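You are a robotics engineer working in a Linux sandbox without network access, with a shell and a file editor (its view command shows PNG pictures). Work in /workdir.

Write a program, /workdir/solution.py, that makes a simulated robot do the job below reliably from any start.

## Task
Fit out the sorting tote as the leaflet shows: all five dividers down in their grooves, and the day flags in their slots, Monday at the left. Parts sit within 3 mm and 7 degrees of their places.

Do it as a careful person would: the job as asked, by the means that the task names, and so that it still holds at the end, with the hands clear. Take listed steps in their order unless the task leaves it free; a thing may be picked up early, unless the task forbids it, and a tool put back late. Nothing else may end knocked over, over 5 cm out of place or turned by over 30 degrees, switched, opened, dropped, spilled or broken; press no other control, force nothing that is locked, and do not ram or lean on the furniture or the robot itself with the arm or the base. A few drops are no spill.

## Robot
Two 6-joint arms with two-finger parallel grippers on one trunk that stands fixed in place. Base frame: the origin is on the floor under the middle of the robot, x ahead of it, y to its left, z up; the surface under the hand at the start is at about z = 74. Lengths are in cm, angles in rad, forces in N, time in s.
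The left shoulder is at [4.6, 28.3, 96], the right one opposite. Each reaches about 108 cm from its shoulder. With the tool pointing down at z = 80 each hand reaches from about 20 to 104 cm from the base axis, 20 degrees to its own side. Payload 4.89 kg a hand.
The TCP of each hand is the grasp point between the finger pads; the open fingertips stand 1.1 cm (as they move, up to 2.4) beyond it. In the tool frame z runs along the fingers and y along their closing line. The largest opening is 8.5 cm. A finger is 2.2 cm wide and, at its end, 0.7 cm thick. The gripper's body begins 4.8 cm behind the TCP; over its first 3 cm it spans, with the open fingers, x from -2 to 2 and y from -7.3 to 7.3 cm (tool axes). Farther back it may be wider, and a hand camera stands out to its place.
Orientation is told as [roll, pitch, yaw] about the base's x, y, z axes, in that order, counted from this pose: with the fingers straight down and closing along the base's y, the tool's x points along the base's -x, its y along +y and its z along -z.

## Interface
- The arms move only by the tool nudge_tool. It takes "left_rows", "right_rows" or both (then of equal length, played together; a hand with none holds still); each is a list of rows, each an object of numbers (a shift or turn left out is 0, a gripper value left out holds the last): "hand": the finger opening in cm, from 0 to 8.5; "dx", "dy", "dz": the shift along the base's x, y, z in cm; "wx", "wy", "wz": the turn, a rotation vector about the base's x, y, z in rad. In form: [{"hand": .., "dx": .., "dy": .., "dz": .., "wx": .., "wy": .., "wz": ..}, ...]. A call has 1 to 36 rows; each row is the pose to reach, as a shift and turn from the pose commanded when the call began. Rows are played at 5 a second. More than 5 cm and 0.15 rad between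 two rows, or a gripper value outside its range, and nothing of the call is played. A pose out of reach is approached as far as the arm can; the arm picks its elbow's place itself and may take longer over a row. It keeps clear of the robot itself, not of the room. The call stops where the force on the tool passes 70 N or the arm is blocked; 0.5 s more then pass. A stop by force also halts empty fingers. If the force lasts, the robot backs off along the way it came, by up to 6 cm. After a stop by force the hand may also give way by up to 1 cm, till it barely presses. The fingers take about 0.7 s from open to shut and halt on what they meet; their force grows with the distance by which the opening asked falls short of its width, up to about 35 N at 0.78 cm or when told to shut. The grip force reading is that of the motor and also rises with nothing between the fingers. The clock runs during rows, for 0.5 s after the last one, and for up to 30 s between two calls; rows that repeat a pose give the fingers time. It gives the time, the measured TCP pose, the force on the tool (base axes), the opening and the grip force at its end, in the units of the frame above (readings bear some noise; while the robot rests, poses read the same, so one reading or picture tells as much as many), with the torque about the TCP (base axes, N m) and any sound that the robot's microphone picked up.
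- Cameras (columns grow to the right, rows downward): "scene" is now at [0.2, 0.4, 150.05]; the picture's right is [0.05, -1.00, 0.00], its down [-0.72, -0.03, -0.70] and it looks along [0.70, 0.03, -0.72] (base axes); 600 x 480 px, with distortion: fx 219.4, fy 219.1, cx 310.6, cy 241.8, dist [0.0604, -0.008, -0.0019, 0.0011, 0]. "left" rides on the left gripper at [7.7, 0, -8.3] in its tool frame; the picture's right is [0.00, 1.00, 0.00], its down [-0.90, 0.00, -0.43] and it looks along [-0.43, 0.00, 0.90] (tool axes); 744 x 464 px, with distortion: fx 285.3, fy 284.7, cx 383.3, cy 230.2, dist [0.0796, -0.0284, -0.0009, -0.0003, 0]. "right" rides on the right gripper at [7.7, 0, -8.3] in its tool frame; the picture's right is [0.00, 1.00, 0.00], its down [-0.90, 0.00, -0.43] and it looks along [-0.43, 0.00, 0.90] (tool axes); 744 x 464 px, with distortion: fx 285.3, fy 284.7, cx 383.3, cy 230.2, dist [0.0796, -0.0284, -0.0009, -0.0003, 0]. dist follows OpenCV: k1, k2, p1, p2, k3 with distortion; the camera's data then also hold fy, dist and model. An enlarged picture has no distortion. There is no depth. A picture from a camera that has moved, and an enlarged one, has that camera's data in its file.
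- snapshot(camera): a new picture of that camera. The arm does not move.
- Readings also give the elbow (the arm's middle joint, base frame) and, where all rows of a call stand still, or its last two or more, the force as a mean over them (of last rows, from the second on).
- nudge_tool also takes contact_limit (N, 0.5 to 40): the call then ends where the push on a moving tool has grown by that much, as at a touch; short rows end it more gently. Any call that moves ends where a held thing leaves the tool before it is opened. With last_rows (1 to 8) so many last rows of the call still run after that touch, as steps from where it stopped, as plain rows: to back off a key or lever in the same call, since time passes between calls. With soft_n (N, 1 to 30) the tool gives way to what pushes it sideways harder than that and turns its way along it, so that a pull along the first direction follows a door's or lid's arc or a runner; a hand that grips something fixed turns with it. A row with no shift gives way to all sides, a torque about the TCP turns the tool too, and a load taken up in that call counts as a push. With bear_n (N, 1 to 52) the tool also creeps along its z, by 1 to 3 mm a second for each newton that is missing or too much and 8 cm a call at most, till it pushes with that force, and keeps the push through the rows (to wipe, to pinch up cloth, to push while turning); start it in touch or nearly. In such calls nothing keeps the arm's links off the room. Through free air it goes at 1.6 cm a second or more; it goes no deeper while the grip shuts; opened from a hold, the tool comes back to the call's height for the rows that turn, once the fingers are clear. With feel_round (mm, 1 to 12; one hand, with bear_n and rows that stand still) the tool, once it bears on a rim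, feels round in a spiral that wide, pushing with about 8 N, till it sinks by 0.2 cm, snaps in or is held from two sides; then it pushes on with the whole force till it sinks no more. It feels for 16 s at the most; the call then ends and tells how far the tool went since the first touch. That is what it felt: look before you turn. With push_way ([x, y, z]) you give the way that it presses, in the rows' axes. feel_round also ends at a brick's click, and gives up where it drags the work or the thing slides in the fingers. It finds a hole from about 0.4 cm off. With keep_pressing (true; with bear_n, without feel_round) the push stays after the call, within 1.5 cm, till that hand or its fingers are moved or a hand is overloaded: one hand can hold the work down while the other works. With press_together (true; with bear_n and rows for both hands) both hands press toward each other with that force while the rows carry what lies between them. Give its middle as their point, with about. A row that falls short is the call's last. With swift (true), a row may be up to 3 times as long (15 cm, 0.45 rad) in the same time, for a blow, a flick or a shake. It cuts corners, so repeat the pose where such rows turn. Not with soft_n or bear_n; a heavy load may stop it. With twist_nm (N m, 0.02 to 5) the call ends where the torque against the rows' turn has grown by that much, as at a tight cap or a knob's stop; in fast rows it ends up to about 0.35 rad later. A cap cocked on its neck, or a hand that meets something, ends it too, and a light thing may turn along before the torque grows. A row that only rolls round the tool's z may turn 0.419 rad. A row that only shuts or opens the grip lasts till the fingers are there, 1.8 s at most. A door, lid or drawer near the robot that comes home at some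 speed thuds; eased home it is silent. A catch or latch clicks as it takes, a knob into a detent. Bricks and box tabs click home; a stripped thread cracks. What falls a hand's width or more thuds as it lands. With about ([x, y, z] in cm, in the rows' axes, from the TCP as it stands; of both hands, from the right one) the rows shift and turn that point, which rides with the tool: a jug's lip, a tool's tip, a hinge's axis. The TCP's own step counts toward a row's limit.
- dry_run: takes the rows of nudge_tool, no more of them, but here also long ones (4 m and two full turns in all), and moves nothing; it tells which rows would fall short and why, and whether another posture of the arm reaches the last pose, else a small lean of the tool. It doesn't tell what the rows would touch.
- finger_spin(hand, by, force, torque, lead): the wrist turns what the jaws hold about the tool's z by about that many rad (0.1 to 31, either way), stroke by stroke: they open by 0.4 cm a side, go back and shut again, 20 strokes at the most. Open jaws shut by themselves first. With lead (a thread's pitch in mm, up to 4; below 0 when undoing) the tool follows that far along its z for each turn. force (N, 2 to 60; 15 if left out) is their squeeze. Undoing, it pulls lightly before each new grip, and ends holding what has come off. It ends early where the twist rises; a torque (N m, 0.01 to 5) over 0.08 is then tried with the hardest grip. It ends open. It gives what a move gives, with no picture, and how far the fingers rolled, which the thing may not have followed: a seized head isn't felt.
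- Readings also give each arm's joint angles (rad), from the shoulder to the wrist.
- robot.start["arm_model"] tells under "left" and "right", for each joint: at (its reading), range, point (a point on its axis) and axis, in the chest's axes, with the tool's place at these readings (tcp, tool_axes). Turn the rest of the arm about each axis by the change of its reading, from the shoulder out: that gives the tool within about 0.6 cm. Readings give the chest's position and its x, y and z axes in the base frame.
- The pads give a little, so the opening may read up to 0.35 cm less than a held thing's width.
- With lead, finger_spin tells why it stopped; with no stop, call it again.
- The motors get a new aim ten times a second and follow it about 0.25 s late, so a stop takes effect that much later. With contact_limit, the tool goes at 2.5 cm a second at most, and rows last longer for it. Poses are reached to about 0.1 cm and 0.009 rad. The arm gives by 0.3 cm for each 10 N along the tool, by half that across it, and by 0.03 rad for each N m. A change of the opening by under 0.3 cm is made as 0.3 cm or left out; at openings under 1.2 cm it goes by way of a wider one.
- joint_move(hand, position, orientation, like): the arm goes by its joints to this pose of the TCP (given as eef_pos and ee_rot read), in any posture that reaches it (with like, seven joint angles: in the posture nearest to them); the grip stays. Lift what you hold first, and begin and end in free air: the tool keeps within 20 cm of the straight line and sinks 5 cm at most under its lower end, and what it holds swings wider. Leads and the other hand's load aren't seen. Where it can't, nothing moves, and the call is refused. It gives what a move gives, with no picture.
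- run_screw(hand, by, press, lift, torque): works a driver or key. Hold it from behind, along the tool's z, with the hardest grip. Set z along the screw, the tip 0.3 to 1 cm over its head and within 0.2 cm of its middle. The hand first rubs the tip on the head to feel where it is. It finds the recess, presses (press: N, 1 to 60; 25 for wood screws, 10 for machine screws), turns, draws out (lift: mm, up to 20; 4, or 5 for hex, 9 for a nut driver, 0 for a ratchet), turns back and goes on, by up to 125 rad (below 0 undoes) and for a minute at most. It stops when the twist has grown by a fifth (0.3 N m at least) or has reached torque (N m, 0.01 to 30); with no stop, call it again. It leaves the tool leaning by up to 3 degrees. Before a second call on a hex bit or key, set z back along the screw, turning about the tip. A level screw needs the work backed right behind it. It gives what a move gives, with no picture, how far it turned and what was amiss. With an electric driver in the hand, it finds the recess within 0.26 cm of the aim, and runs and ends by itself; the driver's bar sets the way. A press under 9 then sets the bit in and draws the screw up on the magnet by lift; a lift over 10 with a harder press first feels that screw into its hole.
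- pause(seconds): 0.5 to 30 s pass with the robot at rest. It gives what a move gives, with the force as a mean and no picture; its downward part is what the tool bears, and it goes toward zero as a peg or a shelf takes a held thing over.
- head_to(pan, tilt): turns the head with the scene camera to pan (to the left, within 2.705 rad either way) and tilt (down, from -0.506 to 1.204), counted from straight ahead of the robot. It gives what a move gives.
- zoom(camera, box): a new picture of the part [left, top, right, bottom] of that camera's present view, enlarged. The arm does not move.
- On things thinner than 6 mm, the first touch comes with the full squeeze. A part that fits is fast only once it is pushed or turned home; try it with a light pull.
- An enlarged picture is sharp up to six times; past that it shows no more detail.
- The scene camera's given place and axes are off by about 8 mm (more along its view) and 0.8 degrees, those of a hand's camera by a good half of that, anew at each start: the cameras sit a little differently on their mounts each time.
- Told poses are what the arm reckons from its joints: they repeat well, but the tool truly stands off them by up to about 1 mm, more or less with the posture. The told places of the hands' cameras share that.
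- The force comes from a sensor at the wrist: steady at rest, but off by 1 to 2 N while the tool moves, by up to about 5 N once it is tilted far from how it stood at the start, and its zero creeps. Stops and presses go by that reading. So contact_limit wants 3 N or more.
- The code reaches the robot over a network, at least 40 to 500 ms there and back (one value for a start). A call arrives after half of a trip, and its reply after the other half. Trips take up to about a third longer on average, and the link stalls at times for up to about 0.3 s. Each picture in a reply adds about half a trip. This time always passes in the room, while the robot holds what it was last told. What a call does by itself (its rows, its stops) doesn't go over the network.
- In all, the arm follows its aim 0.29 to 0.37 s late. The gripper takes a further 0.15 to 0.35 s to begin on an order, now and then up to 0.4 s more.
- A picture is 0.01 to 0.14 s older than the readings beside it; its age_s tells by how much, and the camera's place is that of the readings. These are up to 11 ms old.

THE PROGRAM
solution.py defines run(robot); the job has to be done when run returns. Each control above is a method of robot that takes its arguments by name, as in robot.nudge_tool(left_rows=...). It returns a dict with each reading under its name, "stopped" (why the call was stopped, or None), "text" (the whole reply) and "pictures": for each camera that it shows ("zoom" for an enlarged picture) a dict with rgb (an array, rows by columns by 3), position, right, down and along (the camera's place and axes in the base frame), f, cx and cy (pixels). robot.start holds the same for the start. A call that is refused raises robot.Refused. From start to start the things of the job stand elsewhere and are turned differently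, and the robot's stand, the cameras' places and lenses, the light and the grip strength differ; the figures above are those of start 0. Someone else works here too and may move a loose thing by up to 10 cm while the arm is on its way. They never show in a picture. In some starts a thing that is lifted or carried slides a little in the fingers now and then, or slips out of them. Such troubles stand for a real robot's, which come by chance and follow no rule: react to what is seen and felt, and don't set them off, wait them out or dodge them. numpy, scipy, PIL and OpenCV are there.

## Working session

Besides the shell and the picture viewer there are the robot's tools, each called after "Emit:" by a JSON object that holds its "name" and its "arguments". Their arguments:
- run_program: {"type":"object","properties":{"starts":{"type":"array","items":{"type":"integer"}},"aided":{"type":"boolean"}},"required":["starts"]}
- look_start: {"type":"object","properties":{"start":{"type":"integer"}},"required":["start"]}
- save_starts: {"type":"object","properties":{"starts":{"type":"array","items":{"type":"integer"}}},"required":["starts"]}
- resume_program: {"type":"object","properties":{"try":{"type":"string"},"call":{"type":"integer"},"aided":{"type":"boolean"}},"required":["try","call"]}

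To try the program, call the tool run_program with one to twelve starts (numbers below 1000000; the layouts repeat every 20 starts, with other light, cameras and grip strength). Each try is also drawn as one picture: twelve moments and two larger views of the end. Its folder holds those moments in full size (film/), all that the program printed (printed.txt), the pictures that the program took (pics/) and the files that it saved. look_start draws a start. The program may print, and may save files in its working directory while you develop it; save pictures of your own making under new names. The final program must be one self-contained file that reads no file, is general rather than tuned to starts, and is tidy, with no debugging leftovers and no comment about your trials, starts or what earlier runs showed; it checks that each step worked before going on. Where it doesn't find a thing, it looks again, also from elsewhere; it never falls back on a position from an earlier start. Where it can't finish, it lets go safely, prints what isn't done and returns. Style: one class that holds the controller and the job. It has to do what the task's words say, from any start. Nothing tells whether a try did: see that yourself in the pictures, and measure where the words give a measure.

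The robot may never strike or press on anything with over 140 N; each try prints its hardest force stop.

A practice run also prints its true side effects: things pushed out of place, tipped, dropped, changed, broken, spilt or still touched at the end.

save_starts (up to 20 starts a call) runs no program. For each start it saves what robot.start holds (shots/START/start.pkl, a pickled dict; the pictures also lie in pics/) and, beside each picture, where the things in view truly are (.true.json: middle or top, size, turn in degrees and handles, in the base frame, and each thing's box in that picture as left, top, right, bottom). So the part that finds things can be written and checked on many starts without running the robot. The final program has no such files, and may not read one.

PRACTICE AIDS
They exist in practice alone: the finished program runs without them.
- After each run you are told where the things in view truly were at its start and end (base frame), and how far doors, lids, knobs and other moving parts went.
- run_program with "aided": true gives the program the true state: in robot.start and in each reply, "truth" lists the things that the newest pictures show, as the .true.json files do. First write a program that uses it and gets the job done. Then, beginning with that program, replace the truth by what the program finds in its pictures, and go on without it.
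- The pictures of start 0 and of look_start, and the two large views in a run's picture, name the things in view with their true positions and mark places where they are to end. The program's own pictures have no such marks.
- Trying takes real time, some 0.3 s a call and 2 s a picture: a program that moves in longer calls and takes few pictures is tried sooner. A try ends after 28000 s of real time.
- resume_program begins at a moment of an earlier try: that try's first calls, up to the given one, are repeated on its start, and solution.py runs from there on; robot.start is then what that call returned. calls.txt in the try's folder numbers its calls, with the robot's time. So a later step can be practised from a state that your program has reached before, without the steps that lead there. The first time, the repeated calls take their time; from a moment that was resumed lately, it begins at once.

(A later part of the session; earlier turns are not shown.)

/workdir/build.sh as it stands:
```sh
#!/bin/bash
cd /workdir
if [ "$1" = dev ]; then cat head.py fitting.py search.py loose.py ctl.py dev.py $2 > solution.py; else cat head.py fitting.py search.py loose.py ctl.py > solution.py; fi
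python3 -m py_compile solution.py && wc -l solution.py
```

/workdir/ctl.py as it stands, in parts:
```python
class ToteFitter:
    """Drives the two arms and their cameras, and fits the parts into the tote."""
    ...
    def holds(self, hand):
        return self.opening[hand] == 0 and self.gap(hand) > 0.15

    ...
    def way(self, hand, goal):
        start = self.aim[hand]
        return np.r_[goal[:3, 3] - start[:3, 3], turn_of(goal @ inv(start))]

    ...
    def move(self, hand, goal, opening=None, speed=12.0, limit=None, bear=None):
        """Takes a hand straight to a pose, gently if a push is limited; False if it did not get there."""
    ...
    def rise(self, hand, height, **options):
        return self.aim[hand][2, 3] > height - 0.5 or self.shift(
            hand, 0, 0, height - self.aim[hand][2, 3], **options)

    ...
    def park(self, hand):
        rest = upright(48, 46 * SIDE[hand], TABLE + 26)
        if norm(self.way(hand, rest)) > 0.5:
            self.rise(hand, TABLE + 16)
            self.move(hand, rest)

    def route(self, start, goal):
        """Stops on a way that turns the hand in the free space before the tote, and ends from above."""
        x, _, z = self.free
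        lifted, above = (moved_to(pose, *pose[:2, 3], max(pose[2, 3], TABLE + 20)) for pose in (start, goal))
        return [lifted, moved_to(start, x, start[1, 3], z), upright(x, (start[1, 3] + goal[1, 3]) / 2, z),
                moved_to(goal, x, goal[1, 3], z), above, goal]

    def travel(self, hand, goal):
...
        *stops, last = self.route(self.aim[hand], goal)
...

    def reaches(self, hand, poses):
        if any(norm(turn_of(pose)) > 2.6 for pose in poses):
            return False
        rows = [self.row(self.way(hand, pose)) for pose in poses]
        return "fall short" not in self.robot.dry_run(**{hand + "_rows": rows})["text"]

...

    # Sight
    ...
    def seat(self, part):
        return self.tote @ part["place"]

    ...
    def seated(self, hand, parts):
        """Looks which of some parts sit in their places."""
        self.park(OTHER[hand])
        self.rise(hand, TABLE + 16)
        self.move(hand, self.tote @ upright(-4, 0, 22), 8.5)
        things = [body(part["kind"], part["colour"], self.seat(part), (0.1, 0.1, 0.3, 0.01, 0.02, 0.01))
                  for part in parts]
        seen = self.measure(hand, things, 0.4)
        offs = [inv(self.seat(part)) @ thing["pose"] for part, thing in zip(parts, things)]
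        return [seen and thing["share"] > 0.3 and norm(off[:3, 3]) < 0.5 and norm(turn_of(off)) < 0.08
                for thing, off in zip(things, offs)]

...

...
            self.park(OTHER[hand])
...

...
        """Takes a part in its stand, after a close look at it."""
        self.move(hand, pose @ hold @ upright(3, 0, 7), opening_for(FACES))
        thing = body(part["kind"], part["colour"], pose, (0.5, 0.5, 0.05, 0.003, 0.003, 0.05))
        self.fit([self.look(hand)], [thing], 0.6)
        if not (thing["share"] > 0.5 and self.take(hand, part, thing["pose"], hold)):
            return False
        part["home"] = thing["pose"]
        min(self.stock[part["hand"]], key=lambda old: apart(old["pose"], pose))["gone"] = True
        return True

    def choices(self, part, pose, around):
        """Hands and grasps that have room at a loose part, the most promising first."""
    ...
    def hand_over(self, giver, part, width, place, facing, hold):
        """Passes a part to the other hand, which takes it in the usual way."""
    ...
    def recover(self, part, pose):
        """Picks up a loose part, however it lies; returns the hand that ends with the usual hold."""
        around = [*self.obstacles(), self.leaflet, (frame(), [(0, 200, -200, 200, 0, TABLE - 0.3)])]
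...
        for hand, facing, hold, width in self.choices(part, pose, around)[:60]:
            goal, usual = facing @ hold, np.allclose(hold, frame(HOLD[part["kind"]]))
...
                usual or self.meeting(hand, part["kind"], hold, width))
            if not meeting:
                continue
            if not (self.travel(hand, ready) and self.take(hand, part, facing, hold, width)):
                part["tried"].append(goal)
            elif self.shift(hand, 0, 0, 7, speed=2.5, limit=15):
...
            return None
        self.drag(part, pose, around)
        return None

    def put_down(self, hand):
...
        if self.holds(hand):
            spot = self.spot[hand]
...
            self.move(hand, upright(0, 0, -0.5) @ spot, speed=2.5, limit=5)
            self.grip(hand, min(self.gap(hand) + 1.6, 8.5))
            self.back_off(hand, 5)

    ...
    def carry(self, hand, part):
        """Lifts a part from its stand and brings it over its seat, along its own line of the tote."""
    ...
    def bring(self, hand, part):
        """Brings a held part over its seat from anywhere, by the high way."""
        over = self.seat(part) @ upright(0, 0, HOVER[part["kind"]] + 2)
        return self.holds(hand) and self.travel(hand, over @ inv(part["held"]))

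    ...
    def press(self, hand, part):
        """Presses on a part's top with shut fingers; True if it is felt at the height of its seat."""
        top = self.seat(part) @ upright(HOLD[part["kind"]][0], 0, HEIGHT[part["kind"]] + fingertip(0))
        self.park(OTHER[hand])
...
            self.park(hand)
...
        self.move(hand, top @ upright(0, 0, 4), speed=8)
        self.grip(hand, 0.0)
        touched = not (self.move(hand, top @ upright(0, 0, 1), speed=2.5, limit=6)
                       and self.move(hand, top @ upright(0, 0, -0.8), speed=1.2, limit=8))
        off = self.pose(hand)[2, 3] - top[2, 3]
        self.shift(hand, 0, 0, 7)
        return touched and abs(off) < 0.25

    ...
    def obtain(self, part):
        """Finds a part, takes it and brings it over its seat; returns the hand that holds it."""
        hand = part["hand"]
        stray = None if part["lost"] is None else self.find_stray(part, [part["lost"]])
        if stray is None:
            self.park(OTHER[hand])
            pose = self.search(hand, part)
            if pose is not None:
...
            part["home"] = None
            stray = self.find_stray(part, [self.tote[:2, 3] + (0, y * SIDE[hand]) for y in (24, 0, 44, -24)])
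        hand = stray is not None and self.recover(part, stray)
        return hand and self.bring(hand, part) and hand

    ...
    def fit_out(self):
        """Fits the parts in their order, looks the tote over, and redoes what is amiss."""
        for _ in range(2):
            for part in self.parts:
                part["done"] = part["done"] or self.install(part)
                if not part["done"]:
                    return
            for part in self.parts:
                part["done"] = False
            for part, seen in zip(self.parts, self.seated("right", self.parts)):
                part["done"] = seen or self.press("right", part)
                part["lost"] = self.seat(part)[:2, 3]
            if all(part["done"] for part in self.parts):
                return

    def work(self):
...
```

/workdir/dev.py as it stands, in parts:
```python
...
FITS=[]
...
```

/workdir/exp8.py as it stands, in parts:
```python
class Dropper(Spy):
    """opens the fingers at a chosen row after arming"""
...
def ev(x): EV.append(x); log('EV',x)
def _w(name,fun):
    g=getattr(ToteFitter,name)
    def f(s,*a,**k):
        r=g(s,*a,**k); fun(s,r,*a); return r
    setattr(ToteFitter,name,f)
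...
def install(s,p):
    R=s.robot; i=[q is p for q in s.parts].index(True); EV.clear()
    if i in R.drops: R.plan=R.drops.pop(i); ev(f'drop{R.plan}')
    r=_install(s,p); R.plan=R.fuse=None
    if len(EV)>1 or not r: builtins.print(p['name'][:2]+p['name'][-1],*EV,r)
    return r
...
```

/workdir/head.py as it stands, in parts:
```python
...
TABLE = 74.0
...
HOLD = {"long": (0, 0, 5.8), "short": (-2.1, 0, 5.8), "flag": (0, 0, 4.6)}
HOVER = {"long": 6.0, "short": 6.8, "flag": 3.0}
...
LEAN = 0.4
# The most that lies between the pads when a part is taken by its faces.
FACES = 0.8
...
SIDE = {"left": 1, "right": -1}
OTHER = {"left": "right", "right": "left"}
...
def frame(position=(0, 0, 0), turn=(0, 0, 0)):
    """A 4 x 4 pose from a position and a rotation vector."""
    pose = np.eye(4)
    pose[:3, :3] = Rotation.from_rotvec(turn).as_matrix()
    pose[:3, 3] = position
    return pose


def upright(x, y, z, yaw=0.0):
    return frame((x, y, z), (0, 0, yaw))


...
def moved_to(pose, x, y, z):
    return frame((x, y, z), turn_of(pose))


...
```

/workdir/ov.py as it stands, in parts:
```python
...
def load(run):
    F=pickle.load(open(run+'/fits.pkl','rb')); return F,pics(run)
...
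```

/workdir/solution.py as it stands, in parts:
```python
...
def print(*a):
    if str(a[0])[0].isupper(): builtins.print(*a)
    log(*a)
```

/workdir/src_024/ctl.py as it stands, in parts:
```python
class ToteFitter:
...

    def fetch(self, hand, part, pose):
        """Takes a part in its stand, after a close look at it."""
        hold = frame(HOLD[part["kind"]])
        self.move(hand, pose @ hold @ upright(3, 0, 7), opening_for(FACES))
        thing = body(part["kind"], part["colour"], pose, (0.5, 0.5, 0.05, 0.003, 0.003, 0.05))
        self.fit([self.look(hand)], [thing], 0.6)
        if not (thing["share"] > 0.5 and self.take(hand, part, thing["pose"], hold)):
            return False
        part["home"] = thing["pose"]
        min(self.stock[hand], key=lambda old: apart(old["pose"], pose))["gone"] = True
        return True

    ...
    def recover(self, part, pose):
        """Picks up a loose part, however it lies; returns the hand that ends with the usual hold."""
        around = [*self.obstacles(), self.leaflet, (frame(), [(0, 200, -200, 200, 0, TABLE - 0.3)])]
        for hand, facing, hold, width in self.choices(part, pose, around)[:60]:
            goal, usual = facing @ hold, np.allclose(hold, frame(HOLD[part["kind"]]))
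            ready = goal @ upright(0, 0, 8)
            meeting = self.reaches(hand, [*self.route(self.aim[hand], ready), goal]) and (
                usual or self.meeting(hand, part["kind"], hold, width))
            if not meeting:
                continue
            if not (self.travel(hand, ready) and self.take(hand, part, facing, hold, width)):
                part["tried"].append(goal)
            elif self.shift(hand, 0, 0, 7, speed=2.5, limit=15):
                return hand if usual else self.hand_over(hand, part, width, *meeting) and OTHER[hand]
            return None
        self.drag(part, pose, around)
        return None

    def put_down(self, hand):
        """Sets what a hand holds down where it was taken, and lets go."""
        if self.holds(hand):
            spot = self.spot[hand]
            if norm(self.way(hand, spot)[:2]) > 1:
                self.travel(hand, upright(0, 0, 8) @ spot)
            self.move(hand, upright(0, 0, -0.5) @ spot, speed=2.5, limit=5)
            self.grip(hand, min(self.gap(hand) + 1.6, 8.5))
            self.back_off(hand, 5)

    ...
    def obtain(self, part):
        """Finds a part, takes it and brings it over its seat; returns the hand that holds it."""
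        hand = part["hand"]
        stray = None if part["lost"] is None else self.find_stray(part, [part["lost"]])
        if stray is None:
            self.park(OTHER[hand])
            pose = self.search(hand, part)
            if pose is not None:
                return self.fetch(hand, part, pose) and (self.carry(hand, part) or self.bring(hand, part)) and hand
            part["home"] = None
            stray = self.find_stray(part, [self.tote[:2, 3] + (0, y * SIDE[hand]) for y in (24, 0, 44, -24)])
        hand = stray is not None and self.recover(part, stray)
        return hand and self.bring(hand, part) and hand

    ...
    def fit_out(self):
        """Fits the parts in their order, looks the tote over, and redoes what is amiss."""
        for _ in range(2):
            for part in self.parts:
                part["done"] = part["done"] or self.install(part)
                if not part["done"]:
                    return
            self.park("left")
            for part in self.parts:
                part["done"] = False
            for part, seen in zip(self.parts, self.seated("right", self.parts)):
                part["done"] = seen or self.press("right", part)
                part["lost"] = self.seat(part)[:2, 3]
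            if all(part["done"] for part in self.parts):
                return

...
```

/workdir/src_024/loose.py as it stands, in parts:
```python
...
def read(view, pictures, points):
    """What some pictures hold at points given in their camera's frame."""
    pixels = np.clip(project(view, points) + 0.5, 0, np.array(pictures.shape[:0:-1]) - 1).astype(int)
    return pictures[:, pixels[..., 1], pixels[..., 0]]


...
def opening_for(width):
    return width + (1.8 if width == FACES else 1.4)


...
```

```bash
cd /workdir && cp clean_024.py solution.py && mkdir -p src_024 && cp head.py fitting.py search.py loose.py ctl.py src_024/ && python3 - <<'EOF'
import glob, json, numpy as np, os
for s in range(20):
    things={}
    for f in glob.glob(f'shots/{s}/**/*.true.json',recursive=True):
        d=json.load(open(f))
        d=d if isinstance(d,list) else d.get('things',d)
        for t in d: things.setdefault(t['name'],t)
    if 'sorting tote' not in things: print(s,'none'); continue
    T=things['sorting tote']; c=np.array(T['centre'][:2]); a=np.radians(T['yaw']+90)
    R=np.array([[np.cos(a),-np.sin(a)],[np.sin(a),np.cos(a)]])
    rs,ls=np.array([4.6,-28.3]),np.array([4.6,28.3])
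    mon,tue=c+R@[7.2,12.38],c+R@[7.2,6.19]; sh=c+R@[-2.9,-9.3]
    fl=[np.linalg.norm(np.array(t['centre'][:2])-ls) for n,t in things.items() if n.endswith('day flag')]
    red=things.get('red day flag')
    print(s,c,T['yaw'],'R->mon %.1f tue %.1f | L->short1 %.1f | L->red %s, flags max %.1f'%(np.linalg.norm(mon-rs),np.linalg.norm(tue-rs),np.linalg.norm(sh-ls),red and round(np.linalg.norm(np.array(red['centre'][:2])-ls),1),max(fl)))
EOF
```

```text
0 [70.7 -1.7] -91.0 R->mon 83.2 tue 80.3 | L->short1 74.3 | L->red 87.3, flags max 91.3
1 [64.9  5.1] -95.0 R->mon 82.1 tue 78.4 | L->short1 65.1 | L->red 74.8, flags max 78.9
2 [62.2  9.1] -97.0 R->mon 82.3 tue 78.2 | L->short1 60.5 | L->red 80.6, flags max 84.1
3 [64.8 -1.2] -89.0 R->mon 78.0 tue 75.1 | L->short1 69.4 | L->red 81.1, flags max 88.2
4 [58.7  3. ] -84.0 R->mon 74.6 tue 71.7 | L->short1 62.8 | L->red 82.3, flags max 86.5
5 [56.3  5.7] -87.0 R->mon 74.7 tue 71.2 | L->short1 58.8 | L->red 75.1, flags max 82.2
6 [ 68.3 -11.3] -98.0 R->mon 77.9 tue 75.0 | L->short1 76.7 | L->red 95.4, flags max 101.0
7 [68.9 -4.6] -104.0 R->mon 81.7 tue 78.0 | L->short1 72.2 | L->red 95.6, flags max 99.3
8 [64.9 -6.6] -92.0 R->mon 75.9 tue 73.1 | L->short1 72.1 | L->red 86.8, flags max 91.0
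9 [59.5  5.1] -81.0 R->mon 76.1 tue 73.3 | L->short1 62.8 | L->red 76.5, flags max 79.1
10 [66.7 -6.8] -90.0 R->mon 77.1 tue 74.6 | L->short1 74.0 | L->red 90.0, flags max 94.8
11 [70.5  4. ] -81.0 R->mon 84.5 tue 82.2 | L->short1 72.9 | L->red 84.1, flags max 87.3
12 [57.9  3.3] -84.0 R->mon 74.1 tue 71.1 | L->short1 61.9 | L->red 77.6, flags max 81.9
13 [62.1 -2. ] -90.0 R->mon 75.4 tue 72.4 | L->short1 67.4 | L->red 86.2, flags max 88.4
14 [ 62.2 -12.1] -92.0 R->mon 71.1 tue 68.7 | L->short1 73.6 | L->red 86.1, flags max 92.3
15 [ 66.7 -12.3] -92.0 R->mon 75.2 tue 72.9 | L->short1 77.1 | L->red 88.0, flags max 93.3
16 [63.7  1.7] -100.0 R->mon 79.7 tue 75.8 | L->short1 65.0 | L->red 84.9, flags max 90.2
17 [60.6 -6. ] -97.0 R->mon 72.9 tue 69.6 | L->short1 67.6 | L->red 87.5, flags max 91.5
18 [65.3 -4.2] -95.0 R->mon 77.7 tue 74.6 | L->short1 70.5 | L->red 86.4, flags max 90.2
19 [67.2  9.8] -89.0 R->mon 86.0 tue 82.6 | L->short1 66.0 | L->red 77.0, flags max 80.3
```

```bash
cd /workdir && python3 - <<'EOF'
s=open('ctl.py').read()
def rep(a,b):
    global s
    assert s.count(a)==1,(s.count(a),a)
    s=s.replace(a,b)
rep('''    def travel(self, hand, goal):
        *stops, last = self.route(self.aim[hand], goal)
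        return all(self.move(hand, stop, speed=8) for stop in stops) and self.move(hand, last, speed=4, limit=10)
''','''    def travel(self, hand, goal):
        """Takes a hand along the route to a goal; a stop that is out of reach is only approached."""
        *stops, last = self.route(self.aim[hand], goal)
        return (all(self.move(hand, stop, speed=8) or not self.state["stopped"] for stop in stops)
                and self.move(hand, last, speed=4, limit=10))
''')
rep('''        return "fall short" not in self.robot.dry_run(**{hand + "_rows": rows})["text"]
''','''        return "fall short" not in self.robot.dry_run(**{hand + "_rows": rows})["text"]

    def serves(self, hand, part, hold):
        """Whether a hand with some hold on a part gets to its seat, also from high above."""
        goal = self.seat(part) @ hold
        return self.reaches(hand, [moved_to(goal, *goal[:2, 3], TABLE + 20), goal])
''')
rep('''        self.rise(hand, TABLE + 16)
        self.move(hand, self.tote @ upright(-4, 0, 22), 8.5)
''','''        self.park(OTHER[hand])
        self.rise(hand, TABLE + 16)
        self.move(hand, self.tote @ upright(-4, 0, 22), 8.5)
''')
rep('''    def fetch(self, hand, part, pose):
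        """Takes a part in its stand, after a close look at it."""
        hold = frame(HOLD[part["kind"]])
        self.move(hand, pose @ hold @ upright(3, 0, 7), opening_for(FACES))
''','''    def assign(self, part, pose):
        """A hand and a hold that reach both a part in its stand and its seat; upright, if that does."""
        for lean, hand in itertools.product((0, -LEAN, LEAN), (part["hand"], OTHER[part["hand"]])):
            self.park(OTHER[hand])
            hold = frame(HOLD[part["kind"]]) @ frame((0, 0, -1.4), (0, lean, 0)) @ upright(0, 0, 1.4)
            lifted = upright(0, 0, 10) @ pose @ hold
            if self.serves(hand, part, hold) and self.reaches(hand, [lifted, pose @ hold]):
                return hand, hold
        return None, None

    def fetch(self, hand, part, pose, hold):
        """Takes a part in its stand, after a close look at it."""
        self.move(hand, pose @ hold @ upright(3, 0, 7), opening_for(FACES))
''')
rep('''        min(self.stock[hand], key=lambda old''','''        min(self.stock[part["hand"]], key=lambda old''')
rep('''        for hand, facing, hold, width in self.choices(part, pose, around)[:60]:
            goal, usual = facing @ hold, np.allclose(hold, frame(HOLD[part["kind"]]))
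            ready = goal @ upright(0, 0, 8)
            meeting = self.reaches(hand, [*self.route(self.aim[hand], ready), goal]) and (
                usual or self.meeting(hand, part["kind"], hold, width))
''','''        able = {hand: self.serves(hand, part, frame(HOLD[part["kind"]])) for hand in SIDE}
        for hand, facing, hold, width in self.choices(part, pose, around)[:60]:
            goal, usual = facing @ hold, np.allclose(hold, frame(HOLD[part["kind"]]))
            ready, holder = goal @ upright(0, 0, 8), hand if usual else OTHER[hand]
            meeting = able[holder] and self.reaches(hand, [*self.route(self.aim[hand], ready), goal]) and (
                usual or self.meeting(hand, part["kind"], hold, width))
''')
rep('''                return hand if usual else self.hand_over(hand, part, width, *meeting) and OTHER[hand]
''','''                return (usual or self.hand_over(hand, part, width, *meeting)) and holder
''')
rep('''        """Sets what a hand holds down where it was taken, and lets go."""
        if self.holds(hand):
            spot = self.spot[hand]
            if norm(self.way(hand, spot)[:2]) > 1:
                self.travel(hand, upright(0, 0, 8) @ spot)
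''','''        """Sets what a hand holds down where it was taken, or else straight below, and lets go."""
        if self.holds(hand):
            spot = self.spot[hand]
            if norm(self.way(hand, spot)[:2]) > 1 and not self.travel(hand, upright(0, 0, 8) @ spot):
                spot = moved_to(self.aim[hand], *self.aim[hand][:2, 3], spot[2, 3])
''')
rep('''        self.move(hand, top @ upright(0, 0, 4), speed=8)
''','''        self.park(OTHER[hand])
        if not self.reaches(hand, [top @ upright(0, 0, 7), top]):
            self.park(hand)
            hand = OTHER[hand]
        self.move(hand, top @ upright(0, 0, 4), speed=8)
''')
rep('''                return self.fetch(hand, part, pose) and (self.carry(hand, part) or self.bring(hand, part)) and hand
''','''                hand, hold = self.assign(part, pose)
                taken = hand and self.fetch(hand, part, pose, hold)
                return taken and (self.carry(hand, part) or self.bring(hand, part)) and hand
''')
rep('''            self.park("left")
            for part in self.parts:
                part["done"] = False
''','''            for part in self.parts:
                part["done"] = False
''')
open('ctl.py','w').write(s)
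h=open('head.py').read()
a='''# The most that lies between the pads'''
assert h.count(a)==1
h=h.replace(a,'''# How far a hand leans in the plane of a part, in rad, to get to a place that it cannot reach upright.
LEAN = 0.4
'''+a)
open('head.py','w').write(h)
EOF
sed -i 's/fmt(r\[0\]) if isinstance(r,tuple)/(fmt(r[0]) if isinstance(r[0],np.ndarray) else f"{r[0]} {r[1] is not None and fmt(r[1])}") if isinstance(r,tuple)/' dev.py; ./build.sh dev; cat exp8.py
```

```text
1276 solution.py

class Dropper(Spy):
    """opens the fingers at a chosen row after arming"""
    fuse=None
    def nudge_tool(s,**k):
        f=Spy.__getattr__(s,'nudge_tool')
        for h in SIDE:
            r=k.get(h+'_rows')
            if r and s.fuse is not None and s.hand==h:
                if s.fuse<len(r):
                    n=int(s.fuse); r=[dict(x) for x in r[:n+4]]
                    for x in r[n:]: x['hand']=2.4
                    s.fuse=None; f(**{**k,h+'_rows':r}); o=f(**{h+'_rows':[{'hand':0.}]}); log('DROPPED'); s.dropped=True
                    return dict(o,stopped='the held thing left the tool')
                s.fuse-=len(r)
        o=f(**k)
        for h in SIDE:
            r=k.get(h+'_rows')
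            if r and s.plan is not None and r==[{'hand':0.0}] and .2<o[h+'_finger_gap']<1.2: s.fuse,s.hand,s.plan=s.plan,h,None
        return o
    plan=None; dropped=False

EV=[]; STRAYS=[]
def ev(x): EV.append(x); log('EV',x)
def _w(name,fun):
    g=getattr(ToteFitter,name)
    def f(s,*a,**k):
        r=g(s,*a,**k); fun(s,r,*a); return r
    setattr(ToteFitter,name,f)
def _stray(s,r,p,*a):
    if r is None: return ev('nostray')
    r=[r]; STRAYS.append(dict(part=dict(p),pose=r[0],around=s.obstacles(),leaflet=s.leaflet,tote=s.tote)); pickle.dump(STRAYS,open('strays.pkl','wb'))
    c=apply(r[0],(0,0,HEIGHT[p['kind']]/2)); T=[t for t in s.robot.truth if t['name'].startswith(p['colour']+' day' if p['kind']=='flag' else p['kind']+' div')]
    t=min(T,key=lambda t:norm(c-t['centre'])); ev(f"stray(e{norm(c-t['centre']):.1f},t{np.degrees(np.arccos(r[0][2,2])):.0f}/{t['tilt']},z{t['centre'][2]})")
_w('find_stray',_stray)
_w('take',lambda s,r,h,p,pose,hold,w=FACES: ev(f"take{h[0]}{'' if np.allclose(hold,frame(HOLD[p['kind']])) else w}{'' if r else '-FAIL'}"))
_w('drag',lambda s,r,*a: ev('drag'))
_w('hand_over',lambda s,r,*a: ev('over' if r else 'over-FAIL'))
_w('insert',lambda s,r,*a: r or ev('insert-FAIL'))
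_w('press',lambda s,r,*a: r or ev('press-FAIL'))
_install=ToteFitter.install
def install(s,p):
    R=s.robot; i=[q is p for q in s.parts].index(True); EV.clear()
    if i in R.drops: R.plan=R.drops.pop(i); ev(f'drop{R.plan}')
    r=_install(s,p); R.plan=R.fuse=None
    if len(EV)>1 or not r: builtins.print(p['name'][:2]+p['name'][-1],*EV,r)
    return r
ToteFitter.install=install
_fetch=ToteFitter.fetch
def fetch(s,h,p,pose):
    R=s.robot; i=[q is p for q in s.parts].index(True); what=R.moves.pop(i,None); a=R.rng.uniform(np.pi/2,3*np.pi/2); d=R.rng.uniform(1.5,9); d=(d*np.cos(a),d*np.sin(a),0)
    if what=='stand': ev(f'stand{d[0]:.0f},{d[1]:.0f}'); pose=upright(*d)@pose
    r=_fetch(s,h,p,pose)
    if what=='tote': ev(f'tote{d[0]:.0f},{d[1]:.0f}'); s.tote=upright(*d)@s.tote@upright(0,0,0,R.rng.uniform(-.1,.1))
    return r
ToteFitter.fetch=fetch
def run(robot):
    R=Dropper(robot); rng=np.random.default_rng(SEED+int(1000*robot.start['left_eef_pos'][0]+robot.start['right_eef_pos'][2]*77))
    R.drops={int(i):int(rng.integers(9,22)) for i in [rng.choice([0,1,2]),rng.choice([3,4]),*rng.choice([5,6,7,8,9],2,replace=False)]}
    rest=rng.permutation([i for i in range(10) if i not in R.drops]); R.rng=rng; R.moves=dict(zip(map(int,rest),['stand','tote','stand','tote'])) if MOVES else {}
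    t0=time.time()
    try: ToteFitter(R).work()
    finally: pickle.dump(FITS,open('fits.pkl','wb')); builtins.print('real',round(time.time()-t0),'cpu',round(time.process_time()))
SEED=2; MOVES=True

_tv=ToteFitter.table_view
CALLS=[]
_ft=ToteFitter.find_tote
def ft(s,views,calibrate=False):
    CALLS.append(1)
    if len(CALLS)<=s.robot.fail: return None
    r=_ft(s,views,calibrate)
    if 0: builtins.print('first',views[0]['camera'],r and (fmt(r['pose']),round(r['share'],2)))
    return r
ToteFitter.find_tote=ft
def run(robot):
    R=Dropper(robot); rng=np.random.default_rng(3+int(1000*robot.start['left_eef_pos'][0]+robot.start['right_eef_pos'][2]*77))
    R.drops={0:int(rng.integers(10,34))}; R.rng=rng; R.moves={}; R.fail=0
    t0=time.time()
    try:
        J=ToteFitter(R); J.fit_out=lambda: J.install(J.parts[0]); J.work()
    finally: pickle.dump(FITS,open('fits.pkl','wb')); builtins.print('real',round(time.time()-t0),'cpu',round(time.process_time()))
```

Emit:
{"name": "run_program", "arguments": {"starts": [19,11,0], "aided": true}}

```text
start 19: the program ran to its end; ended at 735 s after 351 calls; force stops 0; side effects: none; picture: runs/028_start19/film.png
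truly, at the start (base frame, cm): sorting tote middle [67.2, 9.8, 76.5], turned -89.0 degrees; long divider middle [70.5, 46.4, 77.8], turned -9.0 degrees; short divider middle [69.9, 42.5, 77.8], turned -9.0 degrees; short divider middle [69.3, 38.5, 77.8], turned -9.0 degrees; short divider middle [68.7, 34.6, 77.8], turned -9.0 degrees; short divider middle [68.0, 30.6, 77.8], turned -9.0 degrees; red day flag middle [66.7, -17.3, 77.0], turned -96.0 degrees; orange day flag middle [58.4, -19.5, 77.0], turned -96.0 degrees; yellow day flag middle [66.0, -23.5, 77.0], turned -96.0 degrees; green day flag middle [57.7, -25.7, 77.0], turned -96.0 degrees; purple day flag middle [59.1, -13.4, 77.0], turned -96.0 degrees; divider stand middle [69.3, 38.5, 75.2], turned -99.0 degrees; leaflet middle [86.7, 8.0, 88.2], turned -90.0 degrees; flag stand middle [62.4, -20.0, 75.1], turned -96.0 degrees; return label middle [55.9, -44.5, 81.5], turned -90.0 degrees; label feeder middle [59.9, -44.5, 77.7], turned -90.0 degrees
truly, at the end (base frame, cm): sorting tote middle [66.3, 9.9, 76.5], turned -89.0 degrees; long divider middle [65.5, 9.9, 77.4], turned -89.0 degrees; short divider middle [65.3, 19.2, 77.4], turned 1.0 degrees; short divider middle [65.4, 12.9, 77.4], turned 1.0 degrees; short divider middle [65.5, 6.8, 77.4], turned 1.0 degrees; short divider middle [65.7, 0.6, 77.4], turned 1.0 degrees; red day flag middle [73.3, 22.4, 79.7], turned -89.0 degrees; orange day flag middle [73.4, 16.2, 79.7], turned -89.0 degrees; yellow day flag middle [73.5, 10.0, 79.7], turned -89.0 degrees; green day flag middle [73.6, 3.8, 79.7], turned -89.0 degrees; purple day flag middle [73.8, -2.4, 79.7], turned -89.0 degrees; return label middle [55.9, -44.5, 81.5], turned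 -90.0 degrees; label feeder middle [59.9, -44.5, 77.7], turned -90.0 degrees; charger box middle [43.3, -44.5, 75.0], turned -94.0 degrees; brown mailer left inner wall middle [42.3, -57.5, 74.1], turned to 0.0 degrees (shut 90.0, open 0.0); earphone box middle [33.3, -44.5, 74.9], turned -87.0 degrees
truly, parts that move: brown mailer left inner wall turns from 90 (shut) to 0 (open) degrees: 0 at the start, 0 to 0 on the way, 0 at the end
The tote is fitted out.

start 11: the program ran to its end; ended at 681 s after 358 calls; force stops 0; side effects: none; picture: runs/028_start11/film.png
truly, at the start (base frame, cm): sorting tote middle [70.5, 4.0, 76.5], turned -81.0 degrees; long divider middle [75.8, 43.0, 77.8], turned -8.0 degrees; short divider middle [75.2, 39.0, 77.8], turned -8.0 degrees; short divider middle [74.7, 35.0, 77.8], turned -8.0 degrees; short divider middle [74.2, 31.1, 77.8], turned -8.0 degrees; short divider middle [73.6, 27.1, 77.8], turned -8.0 degrees; red day flag middle [72.4, -21.5, 77.0], turned -97.0 degrees; orange day flag middle [64.1, -23.5, 77.0], turned -97.0 degrees; yellow day flag middle [71.6, -27.7, 77.0], turned -97.0 degrees; green day flag middle [63.3, -29.7, 77.0], turned -97.0 degrees; purple day flag middle [64.9, -17.4, 77.0], turned -97.0 degrees; divider stand middle [74.7, 35.0, 75.2], turned -98.0 degrees; leaflet middle [91.7, 3.0, 88.2], turned -90.0 degrees; flag stand middle [68.0, -24.1, 75.1], turned -97.0 degrees; return label middle [60.9, -49.5, 81.5], turned -90.0 degrees
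truly, at the end (base frame, cm): sorting tote middle [69.5, 4.2, 76.5], turned -81.0 degrees; long divider middle [68.7, 4.1, 77.4], turned -81.0 degrees; short divider middle [67.3, 13.2, 77.4], turned 9.0 degrees; short divider middle [68.2, 7.1, 77.4], turned 9.0 degrees; short divider middle [69.2, 1.0, 77.4], turned 9.0 degrees; short divider middle [70.2, -5.1, 77.4], turned 9.0 degrees; red day flag middle [74.8, 17.5, 79.7], turned -81.0 degrees; orange day flag middle [75.7, 11.4, 79.7], turned -81.0 degrees; yellow day flag middle [76.7, 5.3, 79.7], turned -81.0 degrees; green day flag middle [77.6, -0.8, 79.7], turned -81.0 degrees; purple day flag middle [78.6, -6.9, 79.7], turned -81.0 degrees; return label middle [60.9, -49.5, 81.5], turned -90.0 degrees; charger box middle [48.3, -49.5, 75.0], turned -94.0 degrees; earphone box middle [38.3, -49.5, 74.9], turned -87.0 degrees; folded orange t-shirt middle [48.4, 62.7, 77.0], turned -89.0 degrees; label feeder middle [64.9, -49.5, 77.7], turned -90.0 degrees
The tote is fitted out.

start 0: the program ran to its end; ended at 646 s after 348 calls; force stops 0; side effects: none; picture: runs/028_start0/film.png
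truly, at the start (base frame, cm): sorting tote middle [70.7, -1.7, 76.5], turned -91.0 degrees; long divider middle [73.9, 37.3, 77.8], turned -11.0 degrees; short divider middle [73.1, 33.4, 77.8], turned -11.0 degrees; short divider middle [72.4, 29.5, 77.8], turned -11.0 degrees; short divider middle [71.6, 25.5, 77.8], turned -11.0 degrees; short divider middle [70.8, 21.6, 77.8], turned -11.0 degrees; red day flag middle [70.3, -29.2, 77.0], turned -93.0 degrees; orange day flag middle [62.2, -31.9, 77.0], turned -93.0 degrees; yellow day flag middle [70.0, -35.4, 77.0], turned -93.0 degrees; green day flag middle [61.8, -38.0, 77.0], turned -93.0 degrees; purple day flag middle [62.5, -25.7, 77.0], turned -93.0 degrees; divider stand middle [72.4, 29.5, 75.2], turned -101.0 degrees; return label middle [60.9, -54.5, 81.5], turned -90.0 degrees; flag stand middle [66.2, -32.1, 75.1], turned -93.0 degrees; label feeder middle [64.9, -54.5, 77.7], turned -90.0 degrees; charger box middle [48.3, -54.5, 75.0], turned -94.0 degrees
truly, at the end (base frame, cm): sorting tote middle [70.0, -1.4, 76.5], turned -91.0 degrees; long divider middle [69.2, -1.5, 77.4], turned -91.0 degrees; short divider middle [69.4, 7.9, 77.4], turned -1.0 degrees; short divider middle [69.2, 1.7, 77.4], turned -1.0 degrees; short divider middle [69.1, -4.5, 77.4], turned -1.0 degrees; short divider middle [69.0, -10.7, 77.4], turned -1.0 degrees; red day flag middle [77.4, 10.8, 79.7], turned -91.0 degrees; orange day flag middle [77.3, 4.6, 79.7], turned -91.0 degrees; yellow day flag middle [77.2, -1.6, 79.7], turned -91.0 degrees; green day flag middle [77.1, -7.8, 79.7], turned -91.0 degrees; purple day flag middle [76.9, -14.0, 79.7], turned -91.0 degrees; return label middle [60.9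, -54.5, 81.5], turned -90.0 degrees; folded orange t-shirt middle [48.4, 57.7, 77.0], turned -89.0 degrees; charger box middle [48.3, -54.5, 75.0], turned -94.0 degrees; folded orange t-shirt middle [48.9, 58.2, 75.0], turned -91.0 degrees; earphone box middle [38.3, -54.5, 74.9], turned -87.0 degrees
The tote is fitted out.
```

```bash
cd /workdir; for s in 19 11 0; do echo "== $s"; grep "> assign\|> insert.*False\|> press.*False\|> carry.*False\|> travel.*False\|out of reach" runs/028_start$s/log.txt | cut -c1-110 | sed 's/ held.*//' ; done; awk '/> assign red/{f=1} f{print} /> install red/{exit}' runs/028_start11/log.txt | grep -v "rel \[" | cut -c1-190
```

```text
== 19
> assign long divider = left [0.00 0.00 5.80 | 0.000 0.000 0.000] 
> assign short divider 1 = left [-2.10 0.00 5.80 | 0.000 0.000 0.000] 
> assign short divider 2 = left [-2.10 0.00 5.80 | 0.000 0.000 0.000] 
> assign short divider 3 = left [-2.10 0.00 5.80 | 0.000 0.000 0.000] 
> assign short divider 4 = left [-2.10 0.00 5.80 | 0.000 0.000 0.000] 
> assign red flag = left [0.00 0.00 4.60 | 0.000 0.000 0.000] 
> assign orange flag = right [0.00 0.00 4.60 | 0.000 0.000 0.000] 
> assign yellow flag = right [0.00 0.00 4.60 | 0.000 0.000 0.000] 
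> assign green flag = right [0.00 0.00 4.60 | 0.000 0.000 0.000] 
> assign purple flag = right [0.00 0.00 4.60 | 0.000 0.000 0.000] 
== 11
> assign long divider = left [0.00 0.00 5.80 | 0.000 0.000 0.000] 
> assign short divider 1 = left [-2.10 0.00 5.80 | 0.000 0.000 0.000] 
> assign short divider 2 = left [-2.10 0.00 5.80 | 0.000 0.000 0.000] 
> assign short divider 3 = left [-2.10 0.00 5.80 | 0.000 0.000 0.000] 
> assign short divider 4 = left [-2.10 0.00 5.80 | 0.000 0.000 0.000] 
> assign red flag = right [-0.55 0.00 4.49 | 0.000 -0.400 0.000] 
> assign orange flag = right [0.00 0.00 4.60 | 0.000 0.000 0.000] 
> assign yellow flag = right [0.00 0.00 4.60 | 0.000 0.000 0.000] 
> assign green flag = right [0.00 0.00 4.60 | 0.000 0.000 0.000] 
> assign purple flag = right [0.00 0.00 4.60 | 0.000 0.000 0.000] 
== 0
> assign long divider = left [0.00 0.00 5.80 | 0.000 0.000 0.000] 
> assign short divider 1 = left [-2.10 0.00 5.80 | 0.000 0.000 0.000] 
> assign short divider 2 = left [-2.10 0.00 5.80 | 0.000 0.000 0.000] 
> assign short divider 3 = left [-2.10 0.00 5.80 | 0.000 0.000 0.000] 
> assign short divider 4 = left [-2.10 0.00 5.80 | 0.000 0.000 0.000] 
> assign red flag = right [0.00 0.00 4.60 | 0.000 0.000 0.000] 
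> assign orange flag = right [0.00 0.00 4.60 | 0.000 0.000 0.000] 
> assign yellow flag = right [0.00 0.00 4.60 | 0.000 0.000 0.000] 
> assign green flag = right [0.00 0.00 4.60 | 0.000 0.000 0.000] 
> assign purple flag = right [0.00 0.00 4.60 | 0.000 0.000 0.000] 
> assign red flag = right [-0.55 0.00 4.49 | 0.000 -0.400 0.000] 
  #205 t399.1 r n17 d(24.29,24.00,-13.05) 2.6 cl -> [72.29, -21.94, 86.99] [-0.003, -0.4, 1.429] F[0.6, 0.9, -0.4] T[-0.1, 0.05, 0.03] gap2.59  
 fit104 [45] flag red [72.40 -21.39 74.84 | -0.001 0.000 1.459] d[0.12 -0.02 -0.01 | 0.000 0.000 0.027] seen 144 share 0.99 span 1.0 sp [0.053 0.037 0.043 0.003 0.003 0.004]
  #207 t402.3 r n7 d(-0.11,-1.30,-4.41) 2.6 cl10 -> [72.17, -23.32, 82.53] [-0.003, -0.4, 1.464] F[0.5, 0.9, -0.2] T[-0.11, 0.04, 0.03] gap2.59  
  #208 t404.9 r n9 d(0.15,1.35,-3.22)  cl6 -> [72.32, -21.94, 79.31] [-0.001, -0.4, 1.464] F[1.1, 0.6, -0.5] T[-0.06, 0.12, 0.08] gap2.59  
  #209 t406.4 r n1 d(0.00,0.00,0.00) 0.0 cl -> [72.33, -21.94, 79.31] [-0.001, -0.4, 1.464] F[1.1, 0.8, -0.6] T[-0.07, 0.11, 0.07] gap0.79  
> take red flag = True held [-1.23 0.00 -4.34 | 0.000 0.400 0.000]
> fetch red flag = True held [-1.23 0.00 -4.34 | 0.000 0.400 0.000]
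  #210 t408.6 r n7 d(0.00,0.00,7.25)  cl -> [72.3, -21.97, 86.56] [-0.001, -0.4, 1.464] F[1.1, 1.0, -1.2] T[-0.09, 0.11, 0.04] gap0.79  
    TRUE red day flag [72.4, -21.5, 84.3] yaw -96.0 tilt 0 [82.2, 86.4] was [72.4, -21.5, 77.0] -97.0
  #211 t409.9 r n2 d(0.01,0.01,0.00)  cl -> [72.3, -21.97, 86.54] [-0.001, -0.4, 1.464] F[0.6, 1.0, -0.8] T[-0.11, 0.04, 0.02] gap0.79  
  #212 t412.9 r n11 d(6.87,10.78,0.01)  cl -> [79.21, -11.17, 86.58] [0.002, -0.4, 1.716] F[1.1, 0.5, -0.6] T[-0.05, 0.14, 0.06] gap0.79  
    TRUE red day flag [79.1, -10.7, 84.3] yaw -82.0 tilt 0 [82.2, 86.4] was [72.4, -21.5, 84.3] -96.0
  #213 t418.1 r n22 d(-4.09,28.09,-0.00)  cl -> [75.14, 16.94, 86.6] [0.002, -0.4, 1.716] F[1.6, -0.1, -1.4] T[0.07, 0.21, 0.09] gap0.79  
    TRUE red day flag [75.1, 17.4, 84.3] yaw -82.0 tilt 0 [82.2, 86.4] was [79.1, -10.7, 84.3] -82.0
> carry red flag = True held [-1.23 0.00 -4.34 | 0.000 0.400 0.000]
> obtain red flag = right held [-1.23 0.00 -4.34 | 0.000 0.400 0.000]
  #214 t419.8 r n5 d(-0.01,-0.00,-1.51)  cl6 -> [75.09, 16.92, 85.1] [0.002, -0.4, 1.716] F[0.8, 0.6, -0.1] T[-0.09, 0.09, 0.06] gap0.79  
    TRUE red day flag [75.1, 17.4, 82.8] yaw -82.0 tilt 0 [80.7, 84.9] was [75.1, 17.4, 84.3] -82.0
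 fit105 [46, 47, 48] tote blue [69.47 4.25 74.00 | -0.000 0.000 0.155] d[-0.20 0.09 0.00 | -0.000 -0.000 0.011] seen 112 share 0.97 span 1.0 sp [0.028 0.033 0.023 0.    0.    0.001]
 fit105 [46, 47, 48] flag red [74.99 17.43 80.76 | 0.002 -0.006 1.718] d[-0.04 0.02 0.13 | 0.001 -0.007 0.001] seen 109 share 0.82 span 1.0 sp [0.034 0.027 0.025 0.002 0.004 0.003]
> measure  = True 
  #218 t422.6 r n5 d(-0.35,0.19,-1.33)  cl6 -> [74.74, 17.11, 83.74] [-0.003, -0.391, 1.726] F[1.0, 0.5, -1.2] T[-0.01, 0.13, 0.06] gap0.79  
    TRUE red day flag [74.7, 17.5, 81.4] yaw -81.0 tilt 1 [79.3, 83.5] was [75.1, 17.4, 82.8] -82.0
  #219 t425.6 r n11 d(-0.00,-0.00,-2.40)  cl12 -> [74.78, 17.09, 81.99] [-0.004, -0.4, 1.726] F[-1.1, -1.2, 9.3] T[0.13, 0.36, 0.13] gap0.79  
    TRUE red day flag [74.7, 17.5, 79.7] yaw -81.0 tilt 0 [77.6, 81.8] was [74.7, 17.5, 81.4] -81.0
> insert red flag = True held [-1.21 0.02 -4.20 | 0.001 0.394 0.001]
  #220 t427.4 r n1 d(0.00,0.00,0.00) 2.2 cl -> [74.78, 17.08, 81.98] [-0.003, -0.402, 1.726] F[1.2, 0.1, -1.1] T[0.04, 0.16, 0.09] gap2.21  
  #221 t428.8 r n3 d(0.00,0.00,4.00)  cl -> [74.69, 17.06, 85.33] [-0.001, -0.391, 1.726] F[1.2, 0.2, -1.3] T[0.05, 0.17, 0.07] gap2.21  
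   reach right [74.66 17.59 84.20 | 0.000 0.000 1.726] False
  #223 t430.4 r n3 d(0.00,0.00,4.67)  cl -> [74.74, 17.1, 90.0] [-0.001, -0.391, 1.726] F[1.4, 0.6, -1.1] T[-0.01, 0.19, 0.07] gap2.21  
  #224 t437.2 r n30 d(-26.70,-63.07,10.00)  cl -> [48.01, -45.96, 99.99] [0.0, -0.002, -0.002] F[0.6, -0.4, 0.3] T[0.05, 0.1, -0.01] gap2.21  
  #225 t443.4 l n27 d(26.66,-28.42,-11.80)  cl -> [74.67, 17.63, 88.19] [0.0, -0.007, 1.723] F[-0.5, 0.2, -0.3] T[-0.02, -0.04, 0.03] gap0.0  
  #226 t444.4 l n1 d(0.00,0.00,0.00) 0.0 cl -> [74.67, 17.64, 88.19] [0.0, -0.007, 1.723] F[-0.6, 0.0, -0.2] T[0.0, -0.08, 0.03] gap0.0  
  #227 t446.6 l n7 d(-0.00,-0.01,-3.00)  cl6 -> [74.69, 17.64, 85.2] [0.0, -0.007, 1.723] F[-0.3, -0.1, 0.2] T[0.01, -0.02, 0.02] gap0.0  
  #228 t448.8 l n9 d(-0.00,-0.00,-1.80)  cl8 -> [74.68, 17.64, 84.17] [0.0, -0.007, 1.723] F[-0.3, -0.2, 1.3] T[0.04, 0.04, 0.04] gap0.0 STOP  the force on the tool changed by as muc 
  #229 t450.5 l n4 d(0.00,0.00,7.00)  cl -> [74.66, 17.64, 91.17] [0.0, -0.007, 1.723] F[-0.4, -0.5, -0.7] T[0.07, -0.05, 0.02] gap0.0  
> press red flag = True held [-1.21 0.02 -4.20 | 0.001 0.394 0.001]
> install red flag = True held [-1.21 0.02 -4.20 | 0.001 0.394 0.001]
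```

View /workdir/runs/028_start19/film.png

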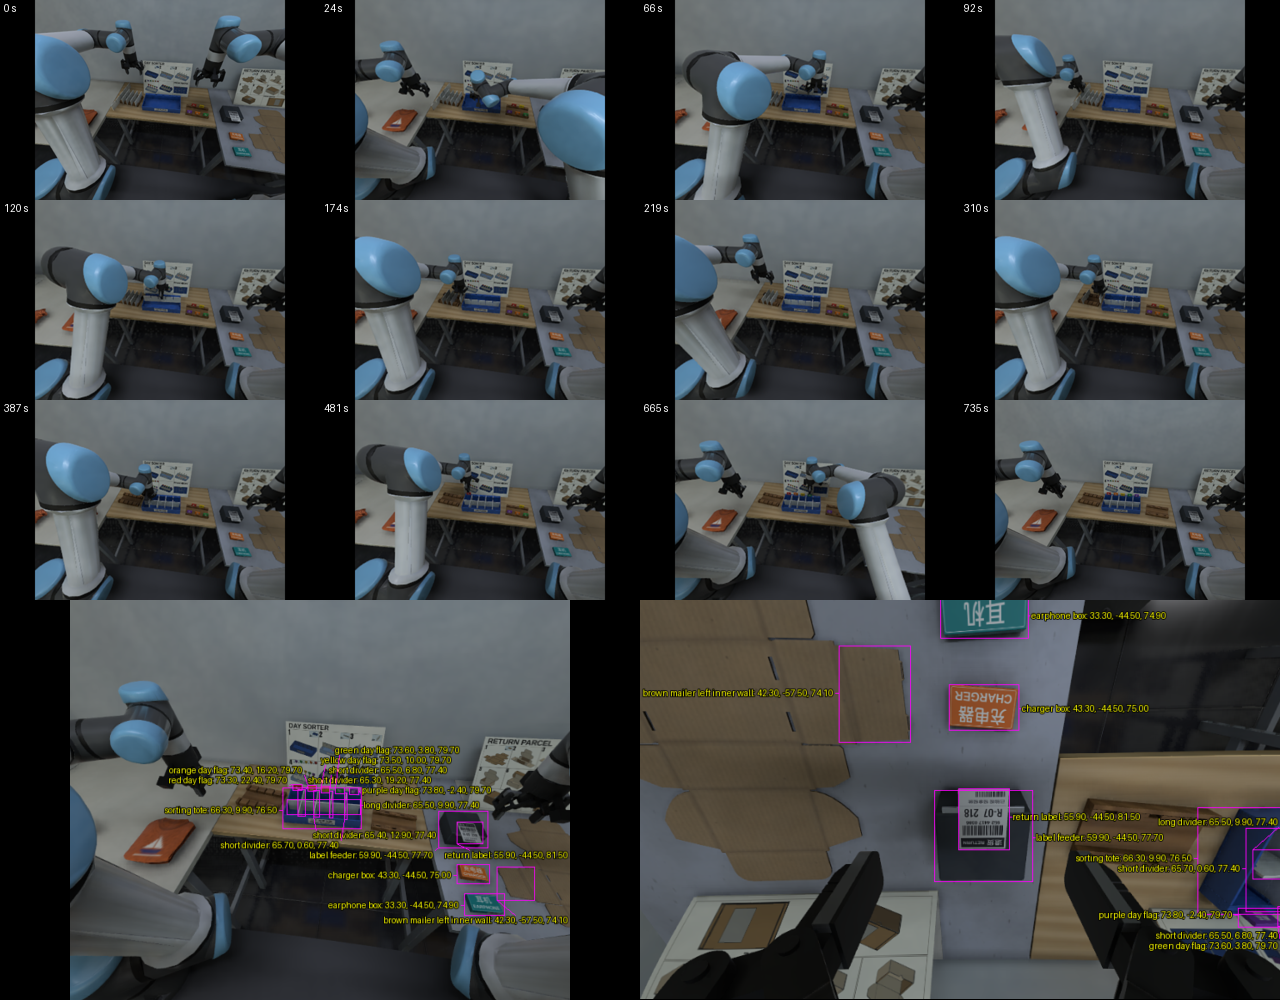

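```bash
cd /workdir && python3 - <<'EOF'
s=open('exp8.py').read()
s=s[:s.index('_fetch=ToteFitter.fetch')]
s+='''
_w('assign',lambda s,r,p,*a: ev(f"assign-{r[0]}{'' if r[1] is None or abs(r[1][0,2])<.1 else '-lean'}"))
_w('put_down',lambda s,r,h: None)
_ins=ToteFitter.insert
def insert(s,h,p):
    if s.robot.balk: s.robot.balk=False; ev('balk'); return False
    return _ins(s,h,p)
ToteFitter.insert=insert
def run(robot):
    R=Dropper(robot); rng=np.random.default_rng(5+int(1000*robot.start['left_eef_pos'][0]))
    R.drops={}; R.balk=False
    t0=time.time()
    try:
        J=ToteFitter(R)
        def fit_out():
            R.drops={5:int(rng.integers(8,13))}
            J.parts[5]['done']=J.install(J.parts[5])
            R.balk=True
            J.parts[6]['done']=J.install(J.parts[6])
        J.fit_out=fit_out; J.work()
    finally: pickle.dump(FITS,open('fits.pkl','wb')); builtins.print('real',round(time.time()-t0))
'''
open('exp9.py','w').write(s)
EOF
./build.sh dev exp9.py
```

```text
1345 solution.py
```

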